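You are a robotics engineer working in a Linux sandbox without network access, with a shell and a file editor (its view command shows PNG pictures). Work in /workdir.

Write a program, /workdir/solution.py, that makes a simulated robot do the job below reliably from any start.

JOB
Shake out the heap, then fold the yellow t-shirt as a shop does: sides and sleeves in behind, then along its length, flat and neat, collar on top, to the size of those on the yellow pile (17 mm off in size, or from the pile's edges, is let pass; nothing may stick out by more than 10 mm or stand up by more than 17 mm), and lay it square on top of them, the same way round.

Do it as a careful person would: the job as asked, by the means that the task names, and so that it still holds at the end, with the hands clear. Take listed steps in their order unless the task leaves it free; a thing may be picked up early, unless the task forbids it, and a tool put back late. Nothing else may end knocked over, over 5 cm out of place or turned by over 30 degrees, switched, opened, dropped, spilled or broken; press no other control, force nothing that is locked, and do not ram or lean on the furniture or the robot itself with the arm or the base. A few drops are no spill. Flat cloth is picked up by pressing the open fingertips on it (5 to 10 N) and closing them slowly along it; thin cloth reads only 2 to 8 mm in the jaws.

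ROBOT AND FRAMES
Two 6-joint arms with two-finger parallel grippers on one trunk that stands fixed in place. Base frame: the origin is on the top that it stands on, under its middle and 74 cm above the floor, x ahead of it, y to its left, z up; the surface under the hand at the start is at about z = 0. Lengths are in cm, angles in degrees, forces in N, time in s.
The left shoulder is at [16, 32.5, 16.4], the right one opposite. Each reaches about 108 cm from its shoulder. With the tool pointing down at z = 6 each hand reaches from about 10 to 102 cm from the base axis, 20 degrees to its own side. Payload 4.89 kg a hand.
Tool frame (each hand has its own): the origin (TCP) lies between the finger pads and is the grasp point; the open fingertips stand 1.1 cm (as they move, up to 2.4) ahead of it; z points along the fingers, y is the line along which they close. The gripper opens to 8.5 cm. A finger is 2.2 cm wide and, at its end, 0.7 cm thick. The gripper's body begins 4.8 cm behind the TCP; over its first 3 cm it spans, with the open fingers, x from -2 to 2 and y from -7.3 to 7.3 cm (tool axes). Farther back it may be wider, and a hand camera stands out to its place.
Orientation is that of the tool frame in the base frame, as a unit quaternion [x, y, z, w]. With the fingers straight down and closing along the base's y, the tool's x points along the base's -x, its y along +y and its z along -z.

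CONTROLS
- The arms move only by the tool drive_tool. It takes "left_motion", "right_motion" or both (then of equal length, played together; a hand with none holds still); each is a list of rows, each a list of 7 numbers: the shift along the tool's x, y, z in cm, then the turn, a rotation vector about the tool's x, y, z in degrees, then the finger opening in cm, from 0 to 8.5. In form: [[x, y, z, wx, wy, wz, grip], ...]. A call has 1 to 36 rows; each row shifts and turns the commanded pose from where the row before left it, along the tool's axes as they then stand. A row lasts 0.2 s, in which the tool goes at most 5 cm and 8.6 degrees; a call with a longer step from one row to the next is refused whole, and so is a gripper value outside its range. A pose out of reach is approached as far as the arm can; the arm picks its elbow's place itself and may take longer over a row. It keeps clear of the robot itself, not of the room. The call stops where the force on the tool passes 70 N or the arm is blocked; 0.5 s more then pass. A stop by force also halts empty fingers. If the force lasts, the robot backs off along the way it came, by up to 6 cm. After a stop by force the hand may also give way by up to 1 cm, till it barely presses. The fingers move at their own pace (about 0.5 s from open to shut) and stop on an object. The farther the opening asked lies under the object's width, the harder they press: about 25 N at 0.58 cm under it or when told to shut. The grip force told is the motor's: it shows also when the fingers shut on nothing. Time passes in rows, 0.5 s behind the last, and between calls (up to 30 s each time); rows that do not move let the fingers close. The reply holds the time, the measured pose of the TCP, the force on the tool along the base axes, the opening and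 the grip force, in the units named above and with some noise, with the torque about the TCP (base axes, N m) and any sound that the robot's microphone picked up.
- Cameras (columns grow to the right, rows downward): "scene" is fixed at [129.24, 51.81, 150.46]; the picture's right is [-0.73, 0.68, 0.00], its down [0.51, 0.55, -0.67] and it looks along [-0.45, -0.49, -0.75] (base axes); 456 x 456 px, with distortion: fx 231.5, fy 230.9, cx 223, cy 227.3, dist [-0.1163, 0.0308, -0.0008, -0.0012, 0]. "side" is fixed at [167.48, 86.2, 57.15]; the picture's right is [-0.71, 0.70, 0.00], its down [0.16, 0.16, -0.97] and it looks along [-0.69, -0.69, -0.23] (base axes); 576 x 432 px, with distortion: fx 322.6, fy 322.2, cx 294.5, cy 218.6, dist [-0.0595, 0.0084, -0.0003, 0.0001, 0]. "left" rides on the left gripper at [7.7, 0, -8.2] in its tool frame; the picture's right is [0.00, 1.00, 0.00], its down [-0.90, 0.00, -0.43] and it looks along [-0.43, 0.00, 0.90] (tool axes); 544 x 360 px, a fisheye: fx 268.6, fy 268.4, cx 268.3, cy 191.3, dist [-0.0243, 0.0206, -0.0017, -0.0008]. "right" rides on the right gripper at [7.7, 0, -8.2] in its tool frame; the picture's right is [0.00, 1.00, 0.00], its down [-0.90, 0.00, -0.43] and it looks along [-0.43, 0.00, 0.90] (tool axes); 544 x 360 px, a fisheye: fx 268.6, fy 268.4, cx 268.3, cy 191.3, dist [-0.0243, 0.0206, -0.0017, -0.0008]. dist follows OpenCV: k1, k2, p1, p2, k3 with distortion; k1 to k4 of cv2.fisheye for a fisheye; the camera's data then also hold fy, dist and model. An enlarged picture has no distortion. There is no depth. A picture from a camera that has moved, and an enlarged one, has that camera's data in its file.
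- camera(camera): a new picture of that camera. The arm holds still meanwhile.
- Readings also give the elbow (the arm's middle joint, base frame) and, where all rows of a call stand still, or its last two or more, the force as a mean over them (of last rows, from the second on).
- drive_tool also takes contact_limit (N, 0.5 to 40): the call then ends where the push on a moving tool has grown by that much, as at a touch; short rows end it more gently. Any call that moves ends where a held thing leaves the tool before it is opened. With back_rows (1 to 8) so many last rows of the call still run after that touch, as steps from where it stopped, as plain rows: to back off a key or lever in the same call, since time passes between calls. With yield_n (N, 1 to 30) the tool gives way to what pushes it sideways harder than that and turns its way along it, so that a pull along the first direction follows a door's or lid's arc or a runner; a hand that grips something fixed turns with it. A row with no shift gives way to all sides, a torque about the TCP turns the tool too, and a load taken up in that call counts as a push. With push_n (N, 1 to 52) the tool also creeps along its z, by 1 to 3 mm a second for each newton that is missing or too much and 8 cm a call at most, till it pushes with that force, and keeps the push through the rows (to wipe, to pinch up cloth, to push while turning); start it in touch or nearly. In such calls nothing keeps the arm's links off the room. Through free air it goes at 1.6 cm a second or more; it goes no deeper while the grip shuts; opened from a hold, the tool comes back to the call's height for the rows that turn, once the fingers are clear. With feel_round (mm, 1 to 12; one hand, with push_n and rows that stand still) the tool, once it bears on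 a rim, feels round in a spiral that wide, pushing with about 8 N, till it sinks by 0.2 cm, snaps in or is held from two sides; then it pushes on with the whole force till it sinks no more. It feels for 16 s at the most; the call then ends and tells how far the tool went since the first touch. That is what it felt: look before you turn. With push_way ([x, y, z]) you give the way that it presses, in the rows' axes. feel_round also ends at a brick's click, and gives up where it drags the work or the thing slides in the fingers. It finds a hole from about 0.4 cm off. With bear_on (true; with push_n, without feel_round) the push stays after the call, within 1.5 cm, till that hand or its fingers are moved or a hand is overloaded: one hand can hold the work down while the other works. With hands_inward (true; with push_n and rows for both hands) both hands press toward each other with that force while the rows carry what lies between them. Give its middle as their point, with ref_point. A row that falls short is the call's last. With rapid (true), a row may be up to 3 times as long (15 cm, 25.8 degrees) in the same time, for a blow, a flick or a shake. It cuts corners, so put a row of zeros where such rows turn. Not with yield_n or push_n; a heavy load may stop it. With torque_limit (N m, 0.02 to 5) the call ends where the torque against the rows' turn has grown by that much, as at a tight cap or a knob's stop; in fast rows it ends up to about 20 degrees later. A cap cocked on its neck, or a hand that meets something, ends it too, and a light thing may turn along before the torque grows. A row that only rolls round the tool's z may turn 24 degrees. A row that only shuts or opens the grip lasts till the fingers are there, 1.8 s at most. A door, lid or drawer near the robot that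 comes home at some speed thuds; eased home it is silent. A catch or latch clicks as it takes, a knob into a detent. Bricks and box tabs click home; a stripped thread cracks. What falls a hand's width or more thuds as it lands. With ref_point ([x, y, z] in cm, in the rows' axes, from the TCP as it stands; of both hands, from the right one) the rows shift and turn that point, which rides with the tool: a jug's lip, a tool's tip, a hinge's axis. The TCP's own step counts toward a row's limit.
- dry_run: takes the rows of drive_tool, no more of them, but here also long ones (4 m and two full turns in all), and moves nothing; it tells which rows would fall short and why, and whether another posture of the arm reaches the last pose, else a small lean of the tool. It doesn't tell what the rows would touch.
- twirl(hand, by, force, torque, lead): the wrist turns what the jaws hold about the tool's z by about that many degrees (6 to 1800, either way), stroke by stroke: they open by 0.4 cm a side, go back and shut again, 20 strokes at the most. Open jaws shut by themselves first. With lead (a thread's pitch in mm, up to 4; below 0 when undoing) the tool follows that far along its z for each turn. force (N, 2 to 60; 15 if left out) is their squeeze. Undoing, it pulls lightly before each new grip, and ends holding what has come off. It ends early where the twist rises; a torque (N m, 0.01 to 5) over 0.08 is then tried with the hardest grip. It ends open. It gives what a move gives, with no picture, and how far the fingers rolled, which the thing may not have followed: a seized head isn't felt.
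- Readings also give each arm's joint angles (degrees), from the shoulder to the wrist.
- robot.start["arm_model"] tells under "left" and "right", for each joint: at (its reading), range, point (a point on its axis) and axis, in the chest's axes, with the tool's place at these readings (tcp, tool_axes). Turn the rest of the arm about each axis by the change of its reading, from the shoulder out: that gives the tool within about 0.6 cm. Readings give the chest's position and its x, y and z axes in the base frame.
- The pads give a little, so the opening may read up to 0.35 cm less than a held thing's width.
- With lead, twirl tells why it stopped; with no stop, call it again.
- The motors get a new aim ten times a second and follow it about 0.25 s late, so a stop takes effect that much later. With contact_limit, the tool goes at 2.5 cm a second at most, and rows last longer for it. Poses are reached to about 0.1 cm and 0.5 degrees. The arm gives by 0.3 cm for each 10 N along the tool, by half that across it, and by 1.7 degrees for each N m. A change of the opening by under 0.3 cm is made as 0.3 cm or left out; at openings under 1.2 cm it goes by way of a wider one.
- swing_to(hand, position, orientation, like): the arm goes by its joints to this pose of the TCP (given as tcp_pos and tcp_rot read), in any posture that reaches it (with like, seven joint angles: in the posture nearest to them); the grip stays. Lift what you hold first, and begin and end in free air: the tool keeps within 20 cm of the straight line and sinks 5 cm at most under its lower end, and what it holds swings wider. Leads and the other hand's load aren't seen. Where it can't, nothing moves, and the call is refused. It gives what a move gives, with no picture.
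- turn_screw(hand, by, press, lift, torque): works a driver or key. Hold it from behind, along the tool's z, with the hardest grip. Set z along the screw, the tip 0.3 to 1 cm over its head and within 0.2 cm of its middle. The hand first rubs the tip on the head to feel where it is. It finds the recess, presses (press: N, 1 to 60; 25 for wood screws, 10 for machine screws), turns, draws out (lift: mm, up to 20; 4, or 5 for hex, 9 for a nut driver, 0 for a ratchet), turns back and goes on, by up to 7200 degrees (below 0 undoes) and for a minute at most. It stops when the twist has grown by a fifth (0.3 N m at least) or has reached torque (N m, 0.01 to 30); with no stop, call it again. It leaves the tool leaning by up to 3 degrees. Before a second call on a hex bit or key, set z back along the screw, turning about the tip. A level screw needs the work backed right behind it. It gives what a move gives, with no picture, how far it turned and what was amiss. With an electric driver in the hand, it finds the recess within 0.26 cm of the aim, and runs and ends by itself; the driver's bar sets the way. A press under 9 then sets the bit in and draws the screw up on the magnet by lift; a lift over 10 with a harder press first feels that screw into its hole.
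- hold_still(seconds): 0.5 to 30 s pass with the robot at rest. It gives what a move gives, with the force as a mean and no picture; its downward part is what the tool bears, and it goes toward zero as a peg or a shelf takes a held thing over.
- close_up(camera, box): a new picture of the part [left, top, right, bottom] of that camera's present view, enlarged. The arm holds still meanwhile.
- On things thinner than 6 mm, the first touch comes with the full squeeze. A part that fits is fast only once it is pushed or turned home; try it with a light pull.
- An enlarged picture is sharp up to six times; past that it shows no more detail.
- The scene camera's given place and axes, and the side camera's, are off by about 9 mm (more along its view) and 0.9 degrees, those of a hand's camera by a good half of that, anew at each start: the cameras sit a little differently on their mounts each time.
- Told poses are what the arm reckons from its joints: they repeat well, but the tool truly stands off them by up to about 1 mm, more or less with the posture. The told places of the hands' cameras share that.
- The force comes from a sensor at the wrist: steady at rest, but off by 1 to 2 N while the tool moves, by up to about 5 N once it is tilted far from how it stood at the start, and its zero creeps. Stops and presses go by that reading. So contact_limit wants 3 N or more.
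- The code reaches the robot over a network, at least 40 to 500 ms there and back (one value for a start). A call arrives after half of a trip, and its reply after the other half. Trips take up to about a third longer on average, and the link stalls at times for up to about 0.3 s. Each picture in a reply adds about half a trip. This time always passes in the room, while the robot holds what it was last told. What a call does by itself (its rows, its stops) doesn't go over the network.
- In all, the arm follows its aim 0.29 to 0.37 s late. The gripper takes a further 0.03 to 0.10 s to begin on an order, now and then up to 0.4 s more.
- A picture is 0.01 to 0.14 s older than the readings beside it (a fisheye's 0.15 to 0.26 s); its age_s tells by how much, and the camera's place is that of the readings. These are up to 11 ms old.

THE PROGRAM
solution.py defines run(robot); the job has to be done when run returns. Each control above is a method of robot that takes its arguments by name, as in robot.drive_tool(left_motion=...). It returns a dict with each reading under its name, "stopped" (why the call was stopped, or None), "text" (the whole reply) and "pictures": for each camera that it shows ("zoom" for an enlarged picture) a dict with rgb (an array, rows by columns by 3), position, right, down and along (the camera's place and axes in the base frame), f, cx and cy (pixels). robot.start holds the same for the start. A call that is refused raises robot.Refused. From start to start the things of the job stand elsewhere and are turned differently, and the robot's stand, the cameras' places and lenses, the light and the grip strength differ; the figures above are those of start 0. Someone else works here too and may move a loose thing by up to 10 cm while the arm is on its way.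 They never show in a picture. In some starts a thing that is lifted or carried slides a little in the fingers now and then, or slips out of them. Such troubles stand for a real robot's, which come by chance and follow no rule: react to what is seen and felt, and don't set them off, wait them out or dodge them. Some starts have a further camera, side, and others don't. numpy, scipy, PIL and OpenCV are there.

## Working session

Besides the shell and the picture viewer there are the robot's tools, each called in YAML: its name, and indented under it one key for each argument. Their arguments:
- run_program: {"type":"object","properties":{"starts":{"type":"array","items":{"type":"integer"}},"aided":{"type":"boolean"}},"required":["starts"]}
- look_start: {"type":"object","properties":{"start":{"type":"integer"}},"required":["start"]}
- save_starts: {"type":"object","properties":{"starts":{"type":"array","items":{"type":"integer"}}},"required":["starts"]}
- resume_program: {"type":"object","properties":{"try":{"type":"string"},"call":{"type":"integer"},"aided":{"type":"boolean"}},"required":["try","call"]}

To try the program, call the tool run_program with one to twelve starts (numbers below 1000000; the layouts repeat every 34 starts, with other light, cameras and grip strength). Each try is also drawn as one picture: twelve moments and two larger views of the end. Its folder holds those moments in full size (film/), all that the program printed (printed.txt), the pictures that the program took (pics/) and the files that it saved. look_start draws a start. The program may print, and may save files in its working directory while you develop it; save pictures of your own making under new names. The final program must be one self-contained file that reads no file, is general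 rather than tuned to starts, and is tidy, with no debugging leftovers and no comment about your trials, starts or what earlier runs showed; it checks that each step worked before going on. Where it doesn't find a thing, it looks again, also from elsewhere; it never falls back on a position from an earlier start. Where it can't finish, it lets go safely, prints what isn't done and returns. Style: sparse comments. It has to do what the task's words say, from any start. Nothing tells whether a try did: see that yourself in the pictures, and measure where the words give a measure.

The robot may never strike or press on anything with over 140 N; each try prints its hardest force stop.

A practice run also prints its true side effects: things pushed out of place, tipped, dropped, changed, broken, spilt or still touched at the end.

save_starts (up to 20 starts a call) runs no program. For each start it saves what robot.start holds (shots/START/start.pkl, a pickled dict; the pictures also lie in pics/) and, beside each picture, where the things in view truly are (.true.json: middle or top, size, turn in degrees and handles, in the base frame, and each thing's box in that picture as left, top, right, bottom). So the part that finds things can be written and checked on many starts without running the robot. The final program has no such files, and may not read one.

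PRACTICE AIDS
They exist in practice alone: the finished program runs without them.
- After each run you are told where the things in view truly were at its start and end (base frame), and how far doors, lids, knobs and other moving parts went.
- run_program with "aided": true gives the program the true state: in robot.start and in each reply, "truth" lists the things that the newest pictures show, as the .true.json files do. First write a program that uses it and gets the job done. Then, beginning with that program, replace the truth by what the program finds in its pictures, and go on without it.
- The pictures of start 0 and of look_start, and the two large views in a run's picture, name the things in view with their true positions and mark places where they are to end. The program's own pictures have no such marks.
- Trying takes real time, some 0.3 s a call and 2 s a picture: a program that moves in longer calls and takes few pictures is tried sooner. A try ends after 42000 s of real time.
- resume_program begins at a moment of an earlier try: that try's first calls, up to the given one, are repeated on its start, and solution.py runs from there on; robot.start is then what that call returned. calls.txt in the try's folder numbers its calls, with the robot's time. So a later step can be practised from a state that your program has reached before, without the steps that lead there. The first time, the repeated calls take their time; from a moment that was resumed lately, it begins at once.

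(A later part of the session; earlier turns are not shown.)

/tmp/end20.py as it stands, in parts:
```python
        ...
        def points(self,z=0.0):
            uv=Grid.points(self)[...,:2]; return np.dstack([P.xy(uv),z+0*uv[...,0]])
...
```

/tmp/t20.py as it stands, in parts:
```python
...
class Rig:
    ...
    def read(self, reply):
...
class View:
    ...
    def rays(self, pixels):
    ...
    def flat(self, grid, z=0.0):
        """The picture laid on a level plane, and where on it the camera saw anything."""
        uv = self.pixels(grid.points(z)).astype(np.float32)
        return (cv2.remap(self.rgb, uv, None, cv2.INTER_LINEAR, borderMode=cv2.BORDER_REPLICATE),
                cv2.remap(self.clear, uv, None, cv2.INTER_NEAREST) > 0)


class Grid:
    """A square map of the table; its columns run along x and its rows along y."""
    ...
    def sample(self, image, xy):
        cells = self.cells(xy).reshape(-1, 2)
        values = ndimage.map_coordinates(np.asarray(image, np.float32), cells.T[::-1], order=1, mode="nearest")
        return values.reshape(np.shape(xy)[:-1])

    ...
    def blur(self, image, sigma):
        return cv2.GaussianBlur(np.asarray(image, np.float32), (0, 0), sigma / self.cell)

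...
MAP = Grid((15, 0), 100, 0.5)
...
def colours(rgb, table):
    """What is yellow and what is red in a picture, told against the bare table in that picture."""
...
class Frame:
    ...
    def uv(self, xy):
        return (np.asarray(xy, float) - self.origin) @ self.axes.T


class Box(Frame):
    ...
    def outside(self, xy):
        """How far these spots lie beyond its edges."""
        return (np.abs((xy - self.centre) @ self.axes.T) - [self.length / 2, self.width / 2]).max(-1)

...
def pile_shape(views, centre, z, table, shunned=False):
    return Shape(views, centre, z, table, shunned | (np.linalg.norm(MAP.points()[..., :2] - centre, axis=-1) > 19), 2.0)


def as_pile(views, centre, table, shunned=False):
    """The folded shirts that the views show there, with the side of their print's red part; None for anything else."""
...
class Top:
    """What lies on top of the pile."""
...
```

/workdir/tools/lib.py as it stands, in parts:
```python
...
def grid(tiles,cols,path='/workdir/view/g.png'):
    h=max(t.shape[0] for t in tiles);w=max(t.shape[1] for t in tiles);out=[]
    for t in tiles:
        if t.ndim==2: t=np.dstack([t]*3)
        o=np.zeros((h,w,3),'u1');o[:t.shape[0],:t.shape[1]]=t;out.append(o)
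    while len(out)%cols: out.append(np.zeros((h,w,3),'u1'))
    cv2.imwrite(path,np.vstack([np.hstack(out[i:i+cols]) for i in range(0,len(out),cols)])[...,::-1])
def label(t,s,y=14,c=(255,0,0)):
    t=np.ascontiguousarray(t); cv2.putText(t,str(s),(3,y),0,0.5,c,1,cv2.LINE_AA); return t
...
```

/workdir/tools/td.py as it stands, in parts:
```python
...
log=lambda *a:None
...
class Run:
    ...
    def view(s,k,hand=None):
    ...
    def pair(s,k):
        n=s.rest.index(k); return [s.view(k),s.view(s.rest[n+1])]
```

View /workdir/view/a.png

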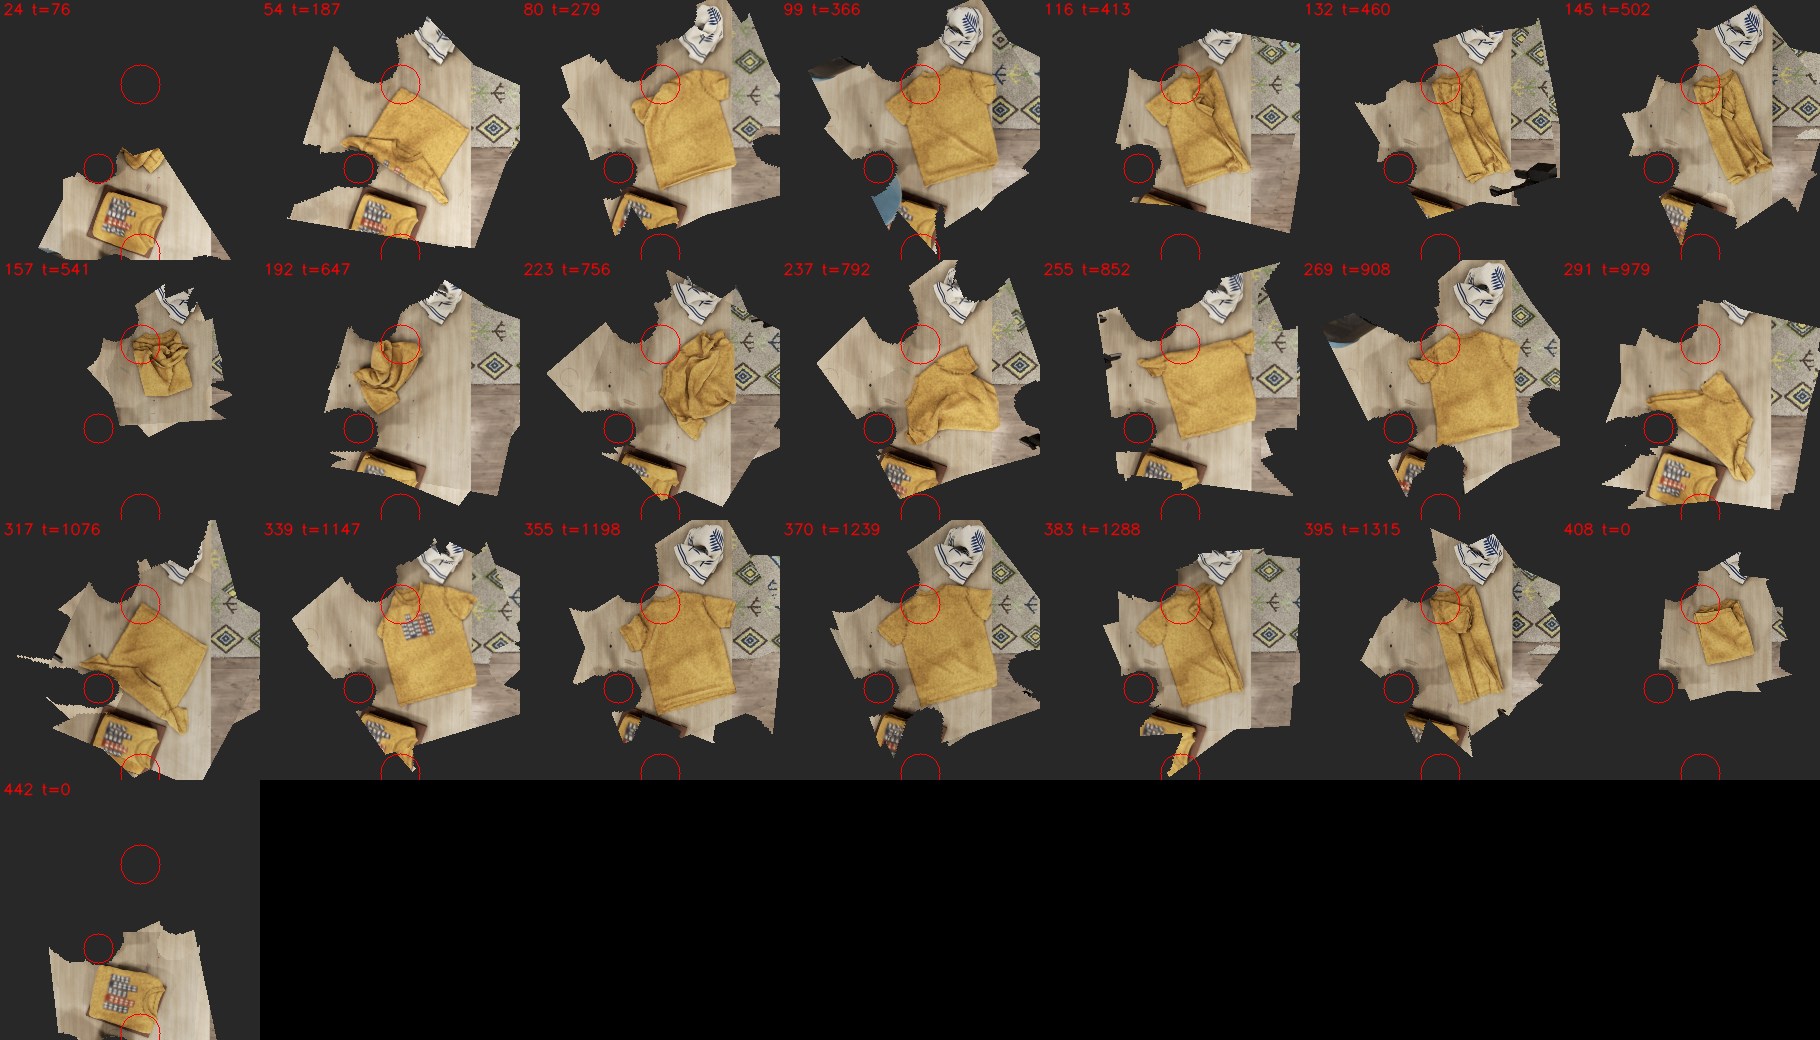

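View /workdir/view/g.png

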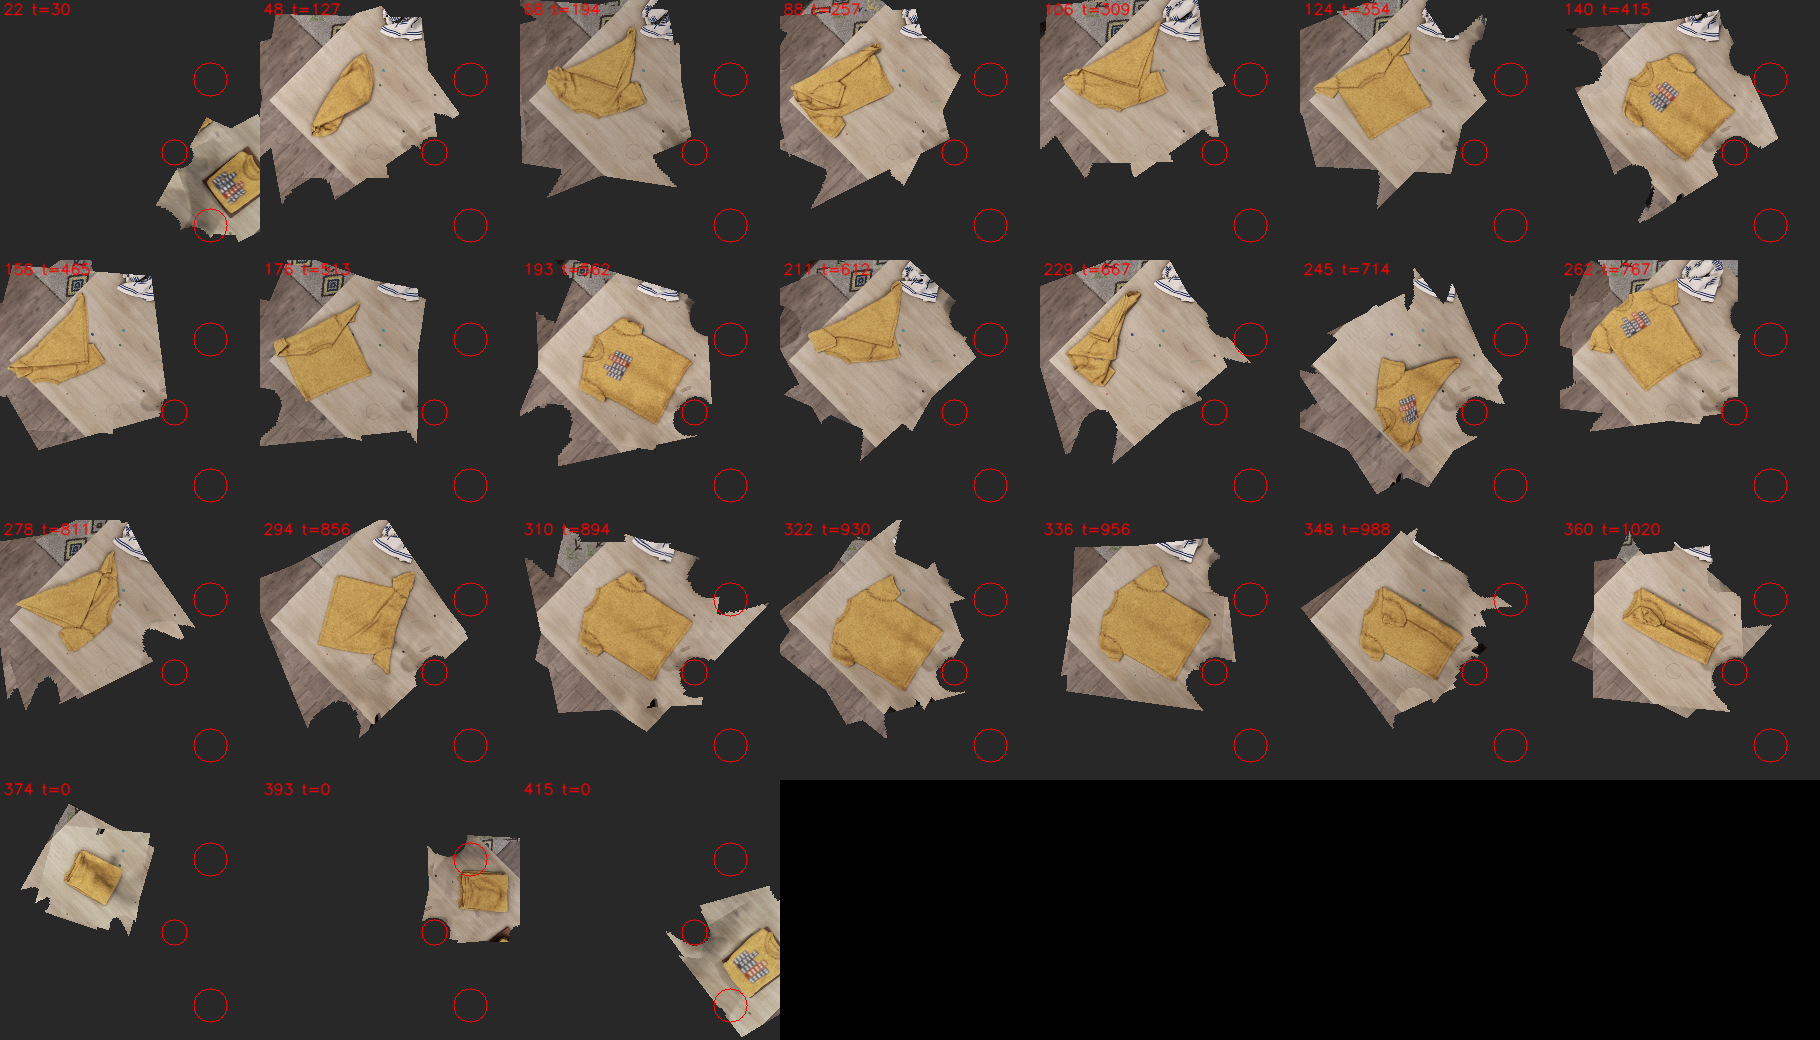

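```bash
cd /workdir; cat > /tmp/ov2.py <<'E'
exec(open('/workdir/tools/td.py').read())
R=Run('020',934795); T=[]
for k in map(int,sys.argv[1:]):
    v=R.view(k,0); c=v.place+v.rays(np.array(v.rgb.shape[1::-1])/2)*(-v.place[2]/v.rays(np.array(v.rgb.shape[1::-1])/2)[2]); half=.55*v.place[2]
    g=Grid(c,half,2*half/300); rgb,seen=v.flat(g,.5); tb=seen&(MAP.sample(R.table,g.points()[...,:2])>0)
    r,gr,b=np.moveaxis(np.log(cv2.GaussianBlur(rgb,(0,0),.8).astype('f4')+8),-1,0); y=gr-b-.8*(r-gr)
    Y,Rd=colours(rgb,tb); im=rgb.copy(); im[Y&tb]=im[Y&tb]*[.5,1,.5]; im[Rd&tb]=im[Rd&tb]*[1,.3,1]; im[~tb]//=2
    T+=[label(im,k),cv2.applyColorMap(np.clip(y*255/.8,0,255).astype('u1'),cv2.COLORMAP_JET)[...,::-1].copy()]
grid(T,6)
E
python /tmp/ov2.py 23 31 92 108 175 203 229 263 285 334 519 544 556 562 401
```

```text
(no output)
```

View /workdir/view/g.png

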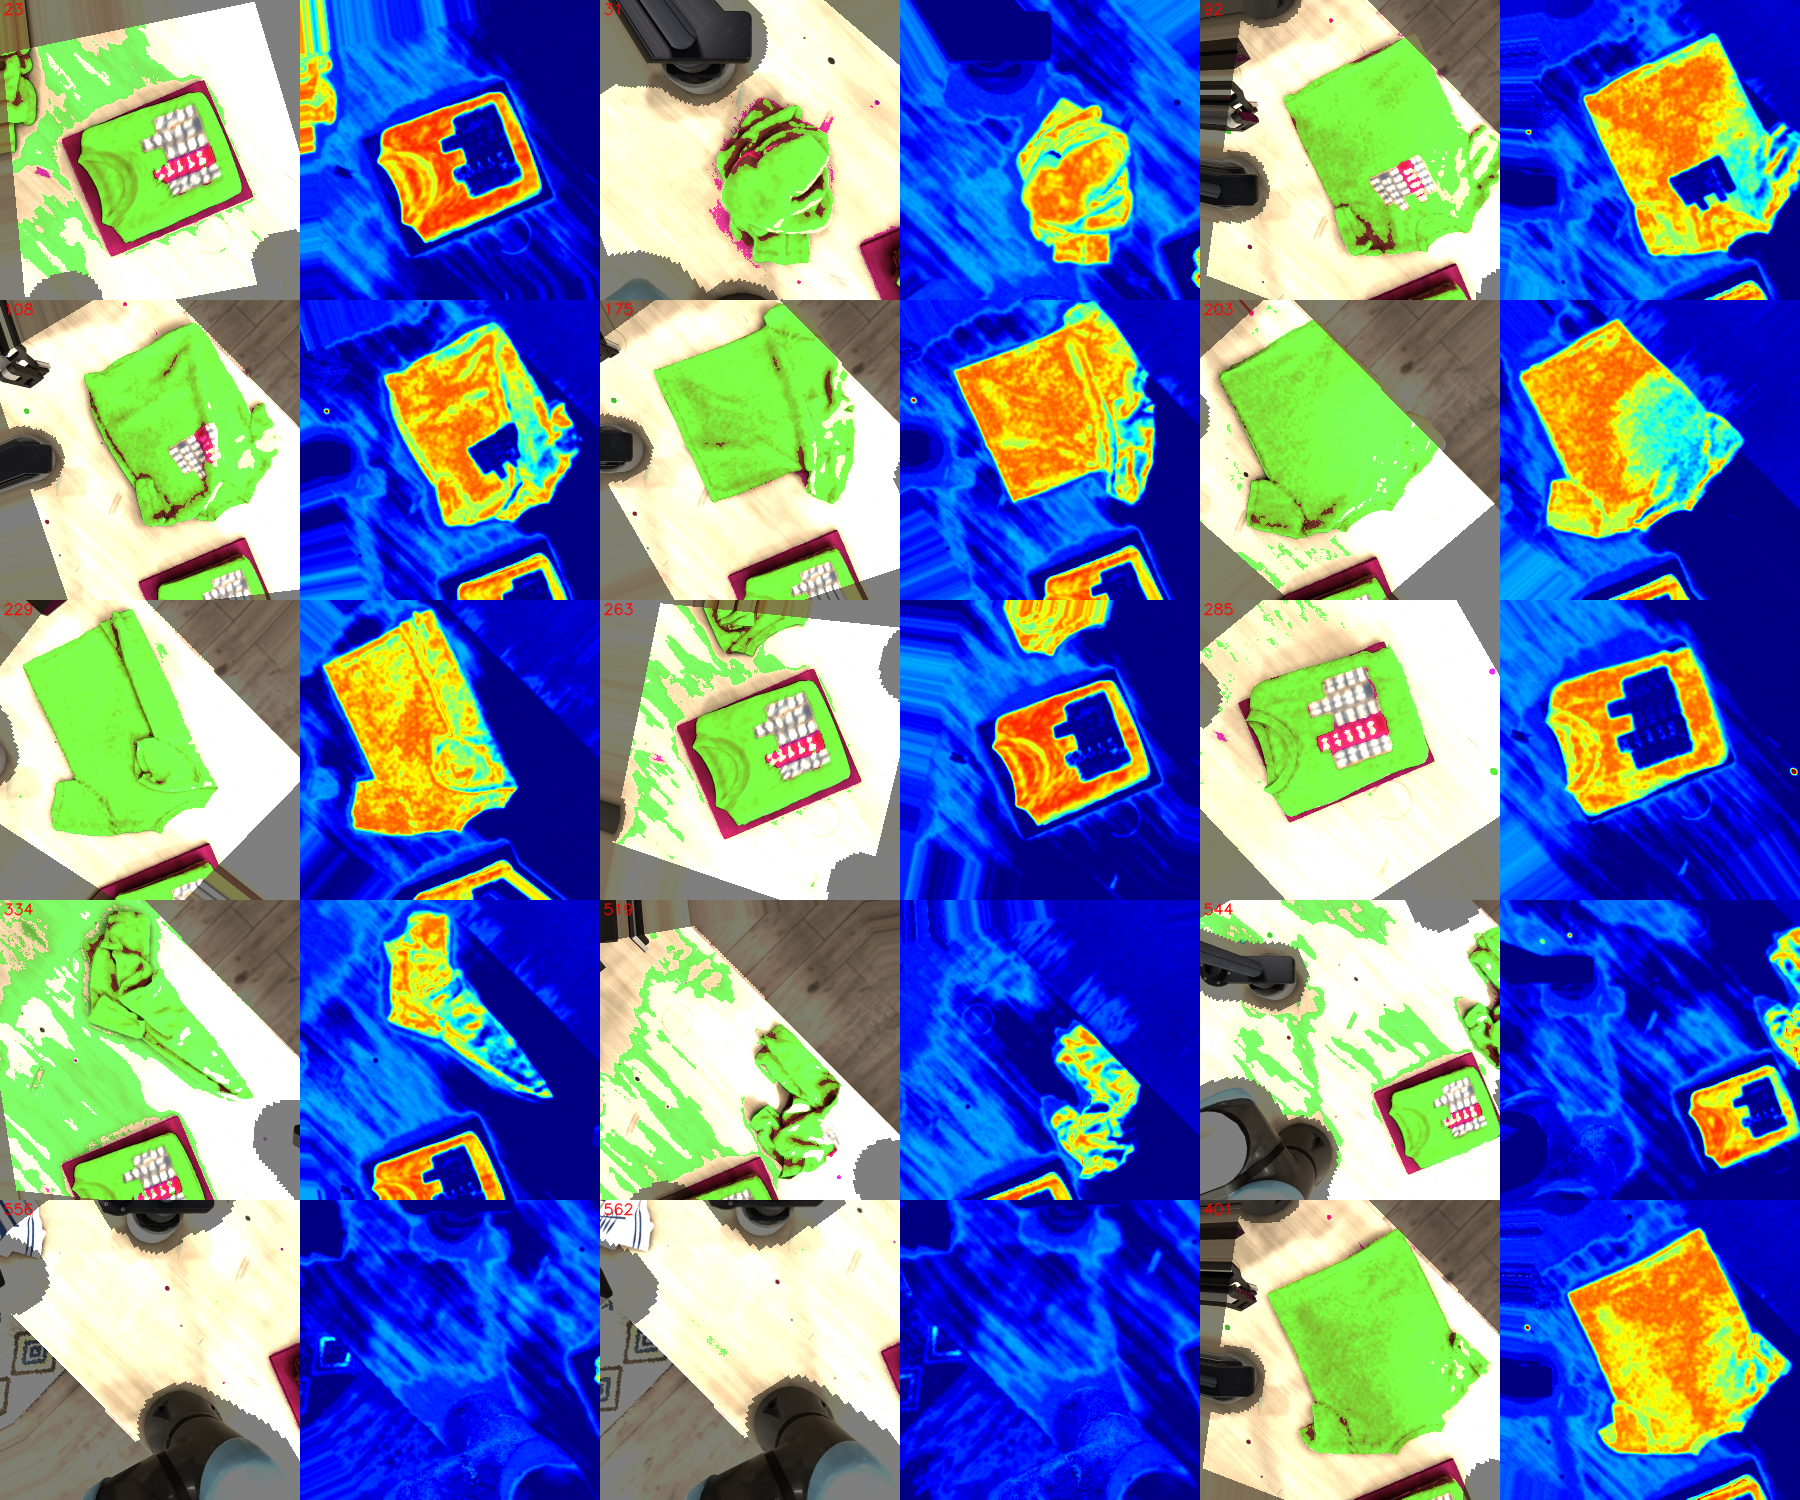

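```bash
cd /workdir; cat > /tmp/ov3.py <<'E'
exec(open('/workdir/tools/td.py').read())
TR={211683:(39.1,31.7,68),579619:(42.7,-46.8,-71),932414:(10.7,-19.4,-106),86035:(28.1,-13.4,-52),700125:(34.5,43,42),323555:(34,-49.7,-85),662078:(43.6,34.8,36),952065:(34.5,43,42),567385:(41.7,33.2,13),549492:(41.3,35.6,62),26398:(35.7,-50.1,-66),934795:(39.1,31.7,68)}
def costs_of(views, grid, heights):
    def weave(view, z):
        image = cv2.cvtColor(view.flat(grid, z)[0], cv2.COLOR_RGB2GRAY)
        image = grid.blur(image, 0.08) - grid.blur(image, 0.5)
        return image / np.sqrt(grid.blur(image ** 2, 0.6) + 2.0)
    return np.array([grid.blur(np.var([weave(view, z) for view in views], axis=0), 0.7) for z in heights])
jobs=[(s,None,None) for s in TR if s!=934795]+[(934795,263,285),(934795,471,493),(934795,263,292),(934795,471,501),(934795,263,305),(934795,471,513)]
for s,kp,kf in jobs:
    R=Run('020',s); c=np.array(TR[s][:2]); kp=kp or (R.rest[-4] if s!=86035 else 380); kf=kf or R.rest[-2]
    V=R.pair(kp); pile=as_pile(V,c,R.table); sh=pile_shape(V,c,pile.top-1.4,R.table)
    V=R.pair(kf); t=Top(V,pile,R.table); g=Grid(pile.centre,14,.1); hs=np.arange(2,16,.25); C=costs_of(V,g,hs); H=hs[C.argmin(0)]-pile.top; ratio=C.min(0)/np.median(C,0); inner=pile.outside(g.points()[...,:2])<-2.5
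    bad=inner&((H>4.3)|(H<-2))
    print(s,kf,'red',(pile.uv(t.shape.red)-pile.red).round(1),'printed',(pile.uv(t.shape.printed)-pile.uv(sh.printed)).round(1),'ratio',np.percentile(ratio[inner],[50,90,97]).round(2),'bad %.3f'%(bad.sum()/inner.sum()),np.percentile(ratio[bad],[2,10,50]).round(2) if bad.any() else '','peak %.2f'%t.peak,flush=True)
E
export OMP_NUM_THREADS=2; python /tmp/ov3.py
```

```text
211683 219 red [-1.8 -0.3] printed [-1.8 -0.2] ratio [0.06 0.22 0.47] bad 0.013 [0.5  0.51 0.57] peak 2.82
579619 170 red [-1.5 -0.6] printed [-1.3 -0.4] ratio [0.14 0.27 0.37] bad 0.001 [0.31 0.32 0.35] peak 3.04
932414 442 red [-1.8 -0.4] printed [-1.7 -0.5] ratio [0.08 0.27 0.42] bad 0.011 [0.37 0.38 0.45] peak 3.03
86035 415 red [-1.7 -0.4] printed [-1.6 -0. ] ratio [0.1  0.19 0.27] bad 0.000  peak 3.65
700125 176 red [-1.5 -1.5] printed [-1.3 -0.8] ratio [0.1  0.21 0.29] bad 0.000  peak 2.78
323555 174 red [-1.6  0.5] printed [-1.6  0.4] ratio [0.18 0.29 0.43] bad 0.013 [0.43 0.44 0.49] peak 3.15
662078 160 red [-0.9 -0.5] printed [-0.7 -0.5] ratio [0.24 0.4  0.47] bad 0.013 [0.38 0.4  0.45] peak 2.90
952065 178 red [-1.   0.3] printed [-1.1  0.3] ratio [0.08 0.17 0.27] bad 0.000  peak 3.33
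Traceback (most recent call last):
  File "/tmp/ov3.py", line 12, in <module>
    V=R.pair(kp); pile=as_pile(V,c,R.table); sh=pile_shape(V,c,pile.top-1.4,R.table)
                                                               ^^^^^^^^
AttributeError: 'NoneType' object has no attribute 'top'
```

```bash
cd /workdir; cat > /tmp/ov4.py <<'E'
exec(open('/workdir/tools/td.py').read())
log=print
R=Run('020',567385); print(R.rest); c=np.array([41.7,33.2])
for k in (R.rest[0],R.rest[-4]):
    V=R.pair(k); print(k,[v.hand for v in V]); as_pile(V,c,R.table)
    for i in (0,1): V=[R.view(k,i),R.view(R.rest[R.rest.index(k)+1],i)]; as_pile(V,c,R.table)
E
python /tmp/ov4.py
```

```text
[22, 25, 29, 33, 54, 57, 61, 64, 80, 83, 97, 100, 111, 114, 124, 128, 138, 141, 151, 155, 164, 167, 170, 173, 196, 199]
22 [0, 0]
as_pile 4.314870715141296 0.08751718327403069 0.9255002594991145 (18.529727935791016, 22.41028594970703) [([43.8, 29.8], np.float64(29.3))] 0.0
pile [41.66 33.05] [283.5   22.81  18.99   4.91   3.38]
as_pile 4.314870715141296 0.08751718327403069 0.9255002594991145 (18.529727935791016, 22.41028594970703) [([43.8, 29.8], np.float64(29.3))] 0.0
pile [41.66 33.05] [283.5   22.81  18.99   4.91   3.38]
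as_pile 4.3441240936517715 0.08727412694133818 0.9233711908506389 (18.675235748291016, 22.50731086730957) [([44.1, 29.3], np.float64(29.4))] 0.0
pile [41.97 32.6 ] [283.9   22.9   19.08   4.94   3.34]
170 [0, 1]
as_pile 4.12065390124917 0.6046085441485047 0.9337219001279085 (18.3964900970459, 22.35753631591797) [([44.0, 29.7], np.float64(29.3))] 0.0
as_pile 4.3190497905015945 0.06910473007155815 0.9220241794451091 (18.36964225769043, 22.431026458740234) [([44.2, 29.8], np.float64(28.6))] 0.0
pile [41.97 32.97] [283.57  22.91  18.65   4.92   3.39]
as_pile 4.267518651671708 0.06984315346926451 0.9237554137810646 (18.47052001953125, 22.51521110534668) [([43.8, 29.6], np.float64(28.8))] 0.0
pile [41.53 32.79] [283.87  22.99  18.7    4.87   3.42]
```

```bash
cd /workdir; python - <<'E'
import pickle
f='/tmp/hands_020_567385.pkl'; h=pickle.load(open(f,'rb')); h[173]=0; pickle.dump(h,open(f,'wb'))
E
sed -i 's/^for s,kp,kf in jobs:/for s,kp,kf in jobs[8:]:/' /tmp/ov3.py; python /tmp/ov3.py
```

```text
567385 196 red [-0.3 -0.4] printed [-0.1 -0.3] ratio [0.1  0.22 0.37] bad 0.000 [0.54 0.54 0.57] peak 3.70
549492 167 red [-2.  0.] printed [-1.7  0. ] ratio [0.15 0.29 0.38] bad 0.000 [0.79 0.79 0.79] peak 3.40
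26398 192 red [-0.9  0.4] printed [-0.8  0.6] ratio [0.22 0.34 0.46] bad 0.000 [0.59 0.59 0.61] peak 3.08
934795 285 red [-3.5  0.3] printed [-2.4  0.2] ratio [0.08 0.34 0.6 ] bad 0.039 [0.31 0.34 0.62] peak 3.38
934795 493 red [-1.6 -0.3] printed [-2.2 -0.5] ratio [0.14 0.45 0.56] bad 0.066 [0.18 0.23 0.39] peak 7.55
934795 292 red [-3.4 -0.5] printed [-2.4 -0.3] ratio [0.13 0.32 0.4 ] bad 0.009 [0.24 0.24 0.28] peak 3.25
934795 501 red [-1.7 -0.7] printed [-2.1 -0.8] ratio [0.1  0.37 0.62] bad 0.038 [0.48 0.51 0.64] peak 6.81
934795 305 red [-0.9  0.2] printed [-0.1  0.3] ratio [0.1  0.25 0.37] bad 0.003 [0.48 0.51 0.59] peak -0.35
934795 513 red [ 0.2 -0.3] printed [ 0.  -0.1] ratio [0.09 0.27 0.36] bad 0.004 [0.41 0.42 0.45] peak -0.05
```

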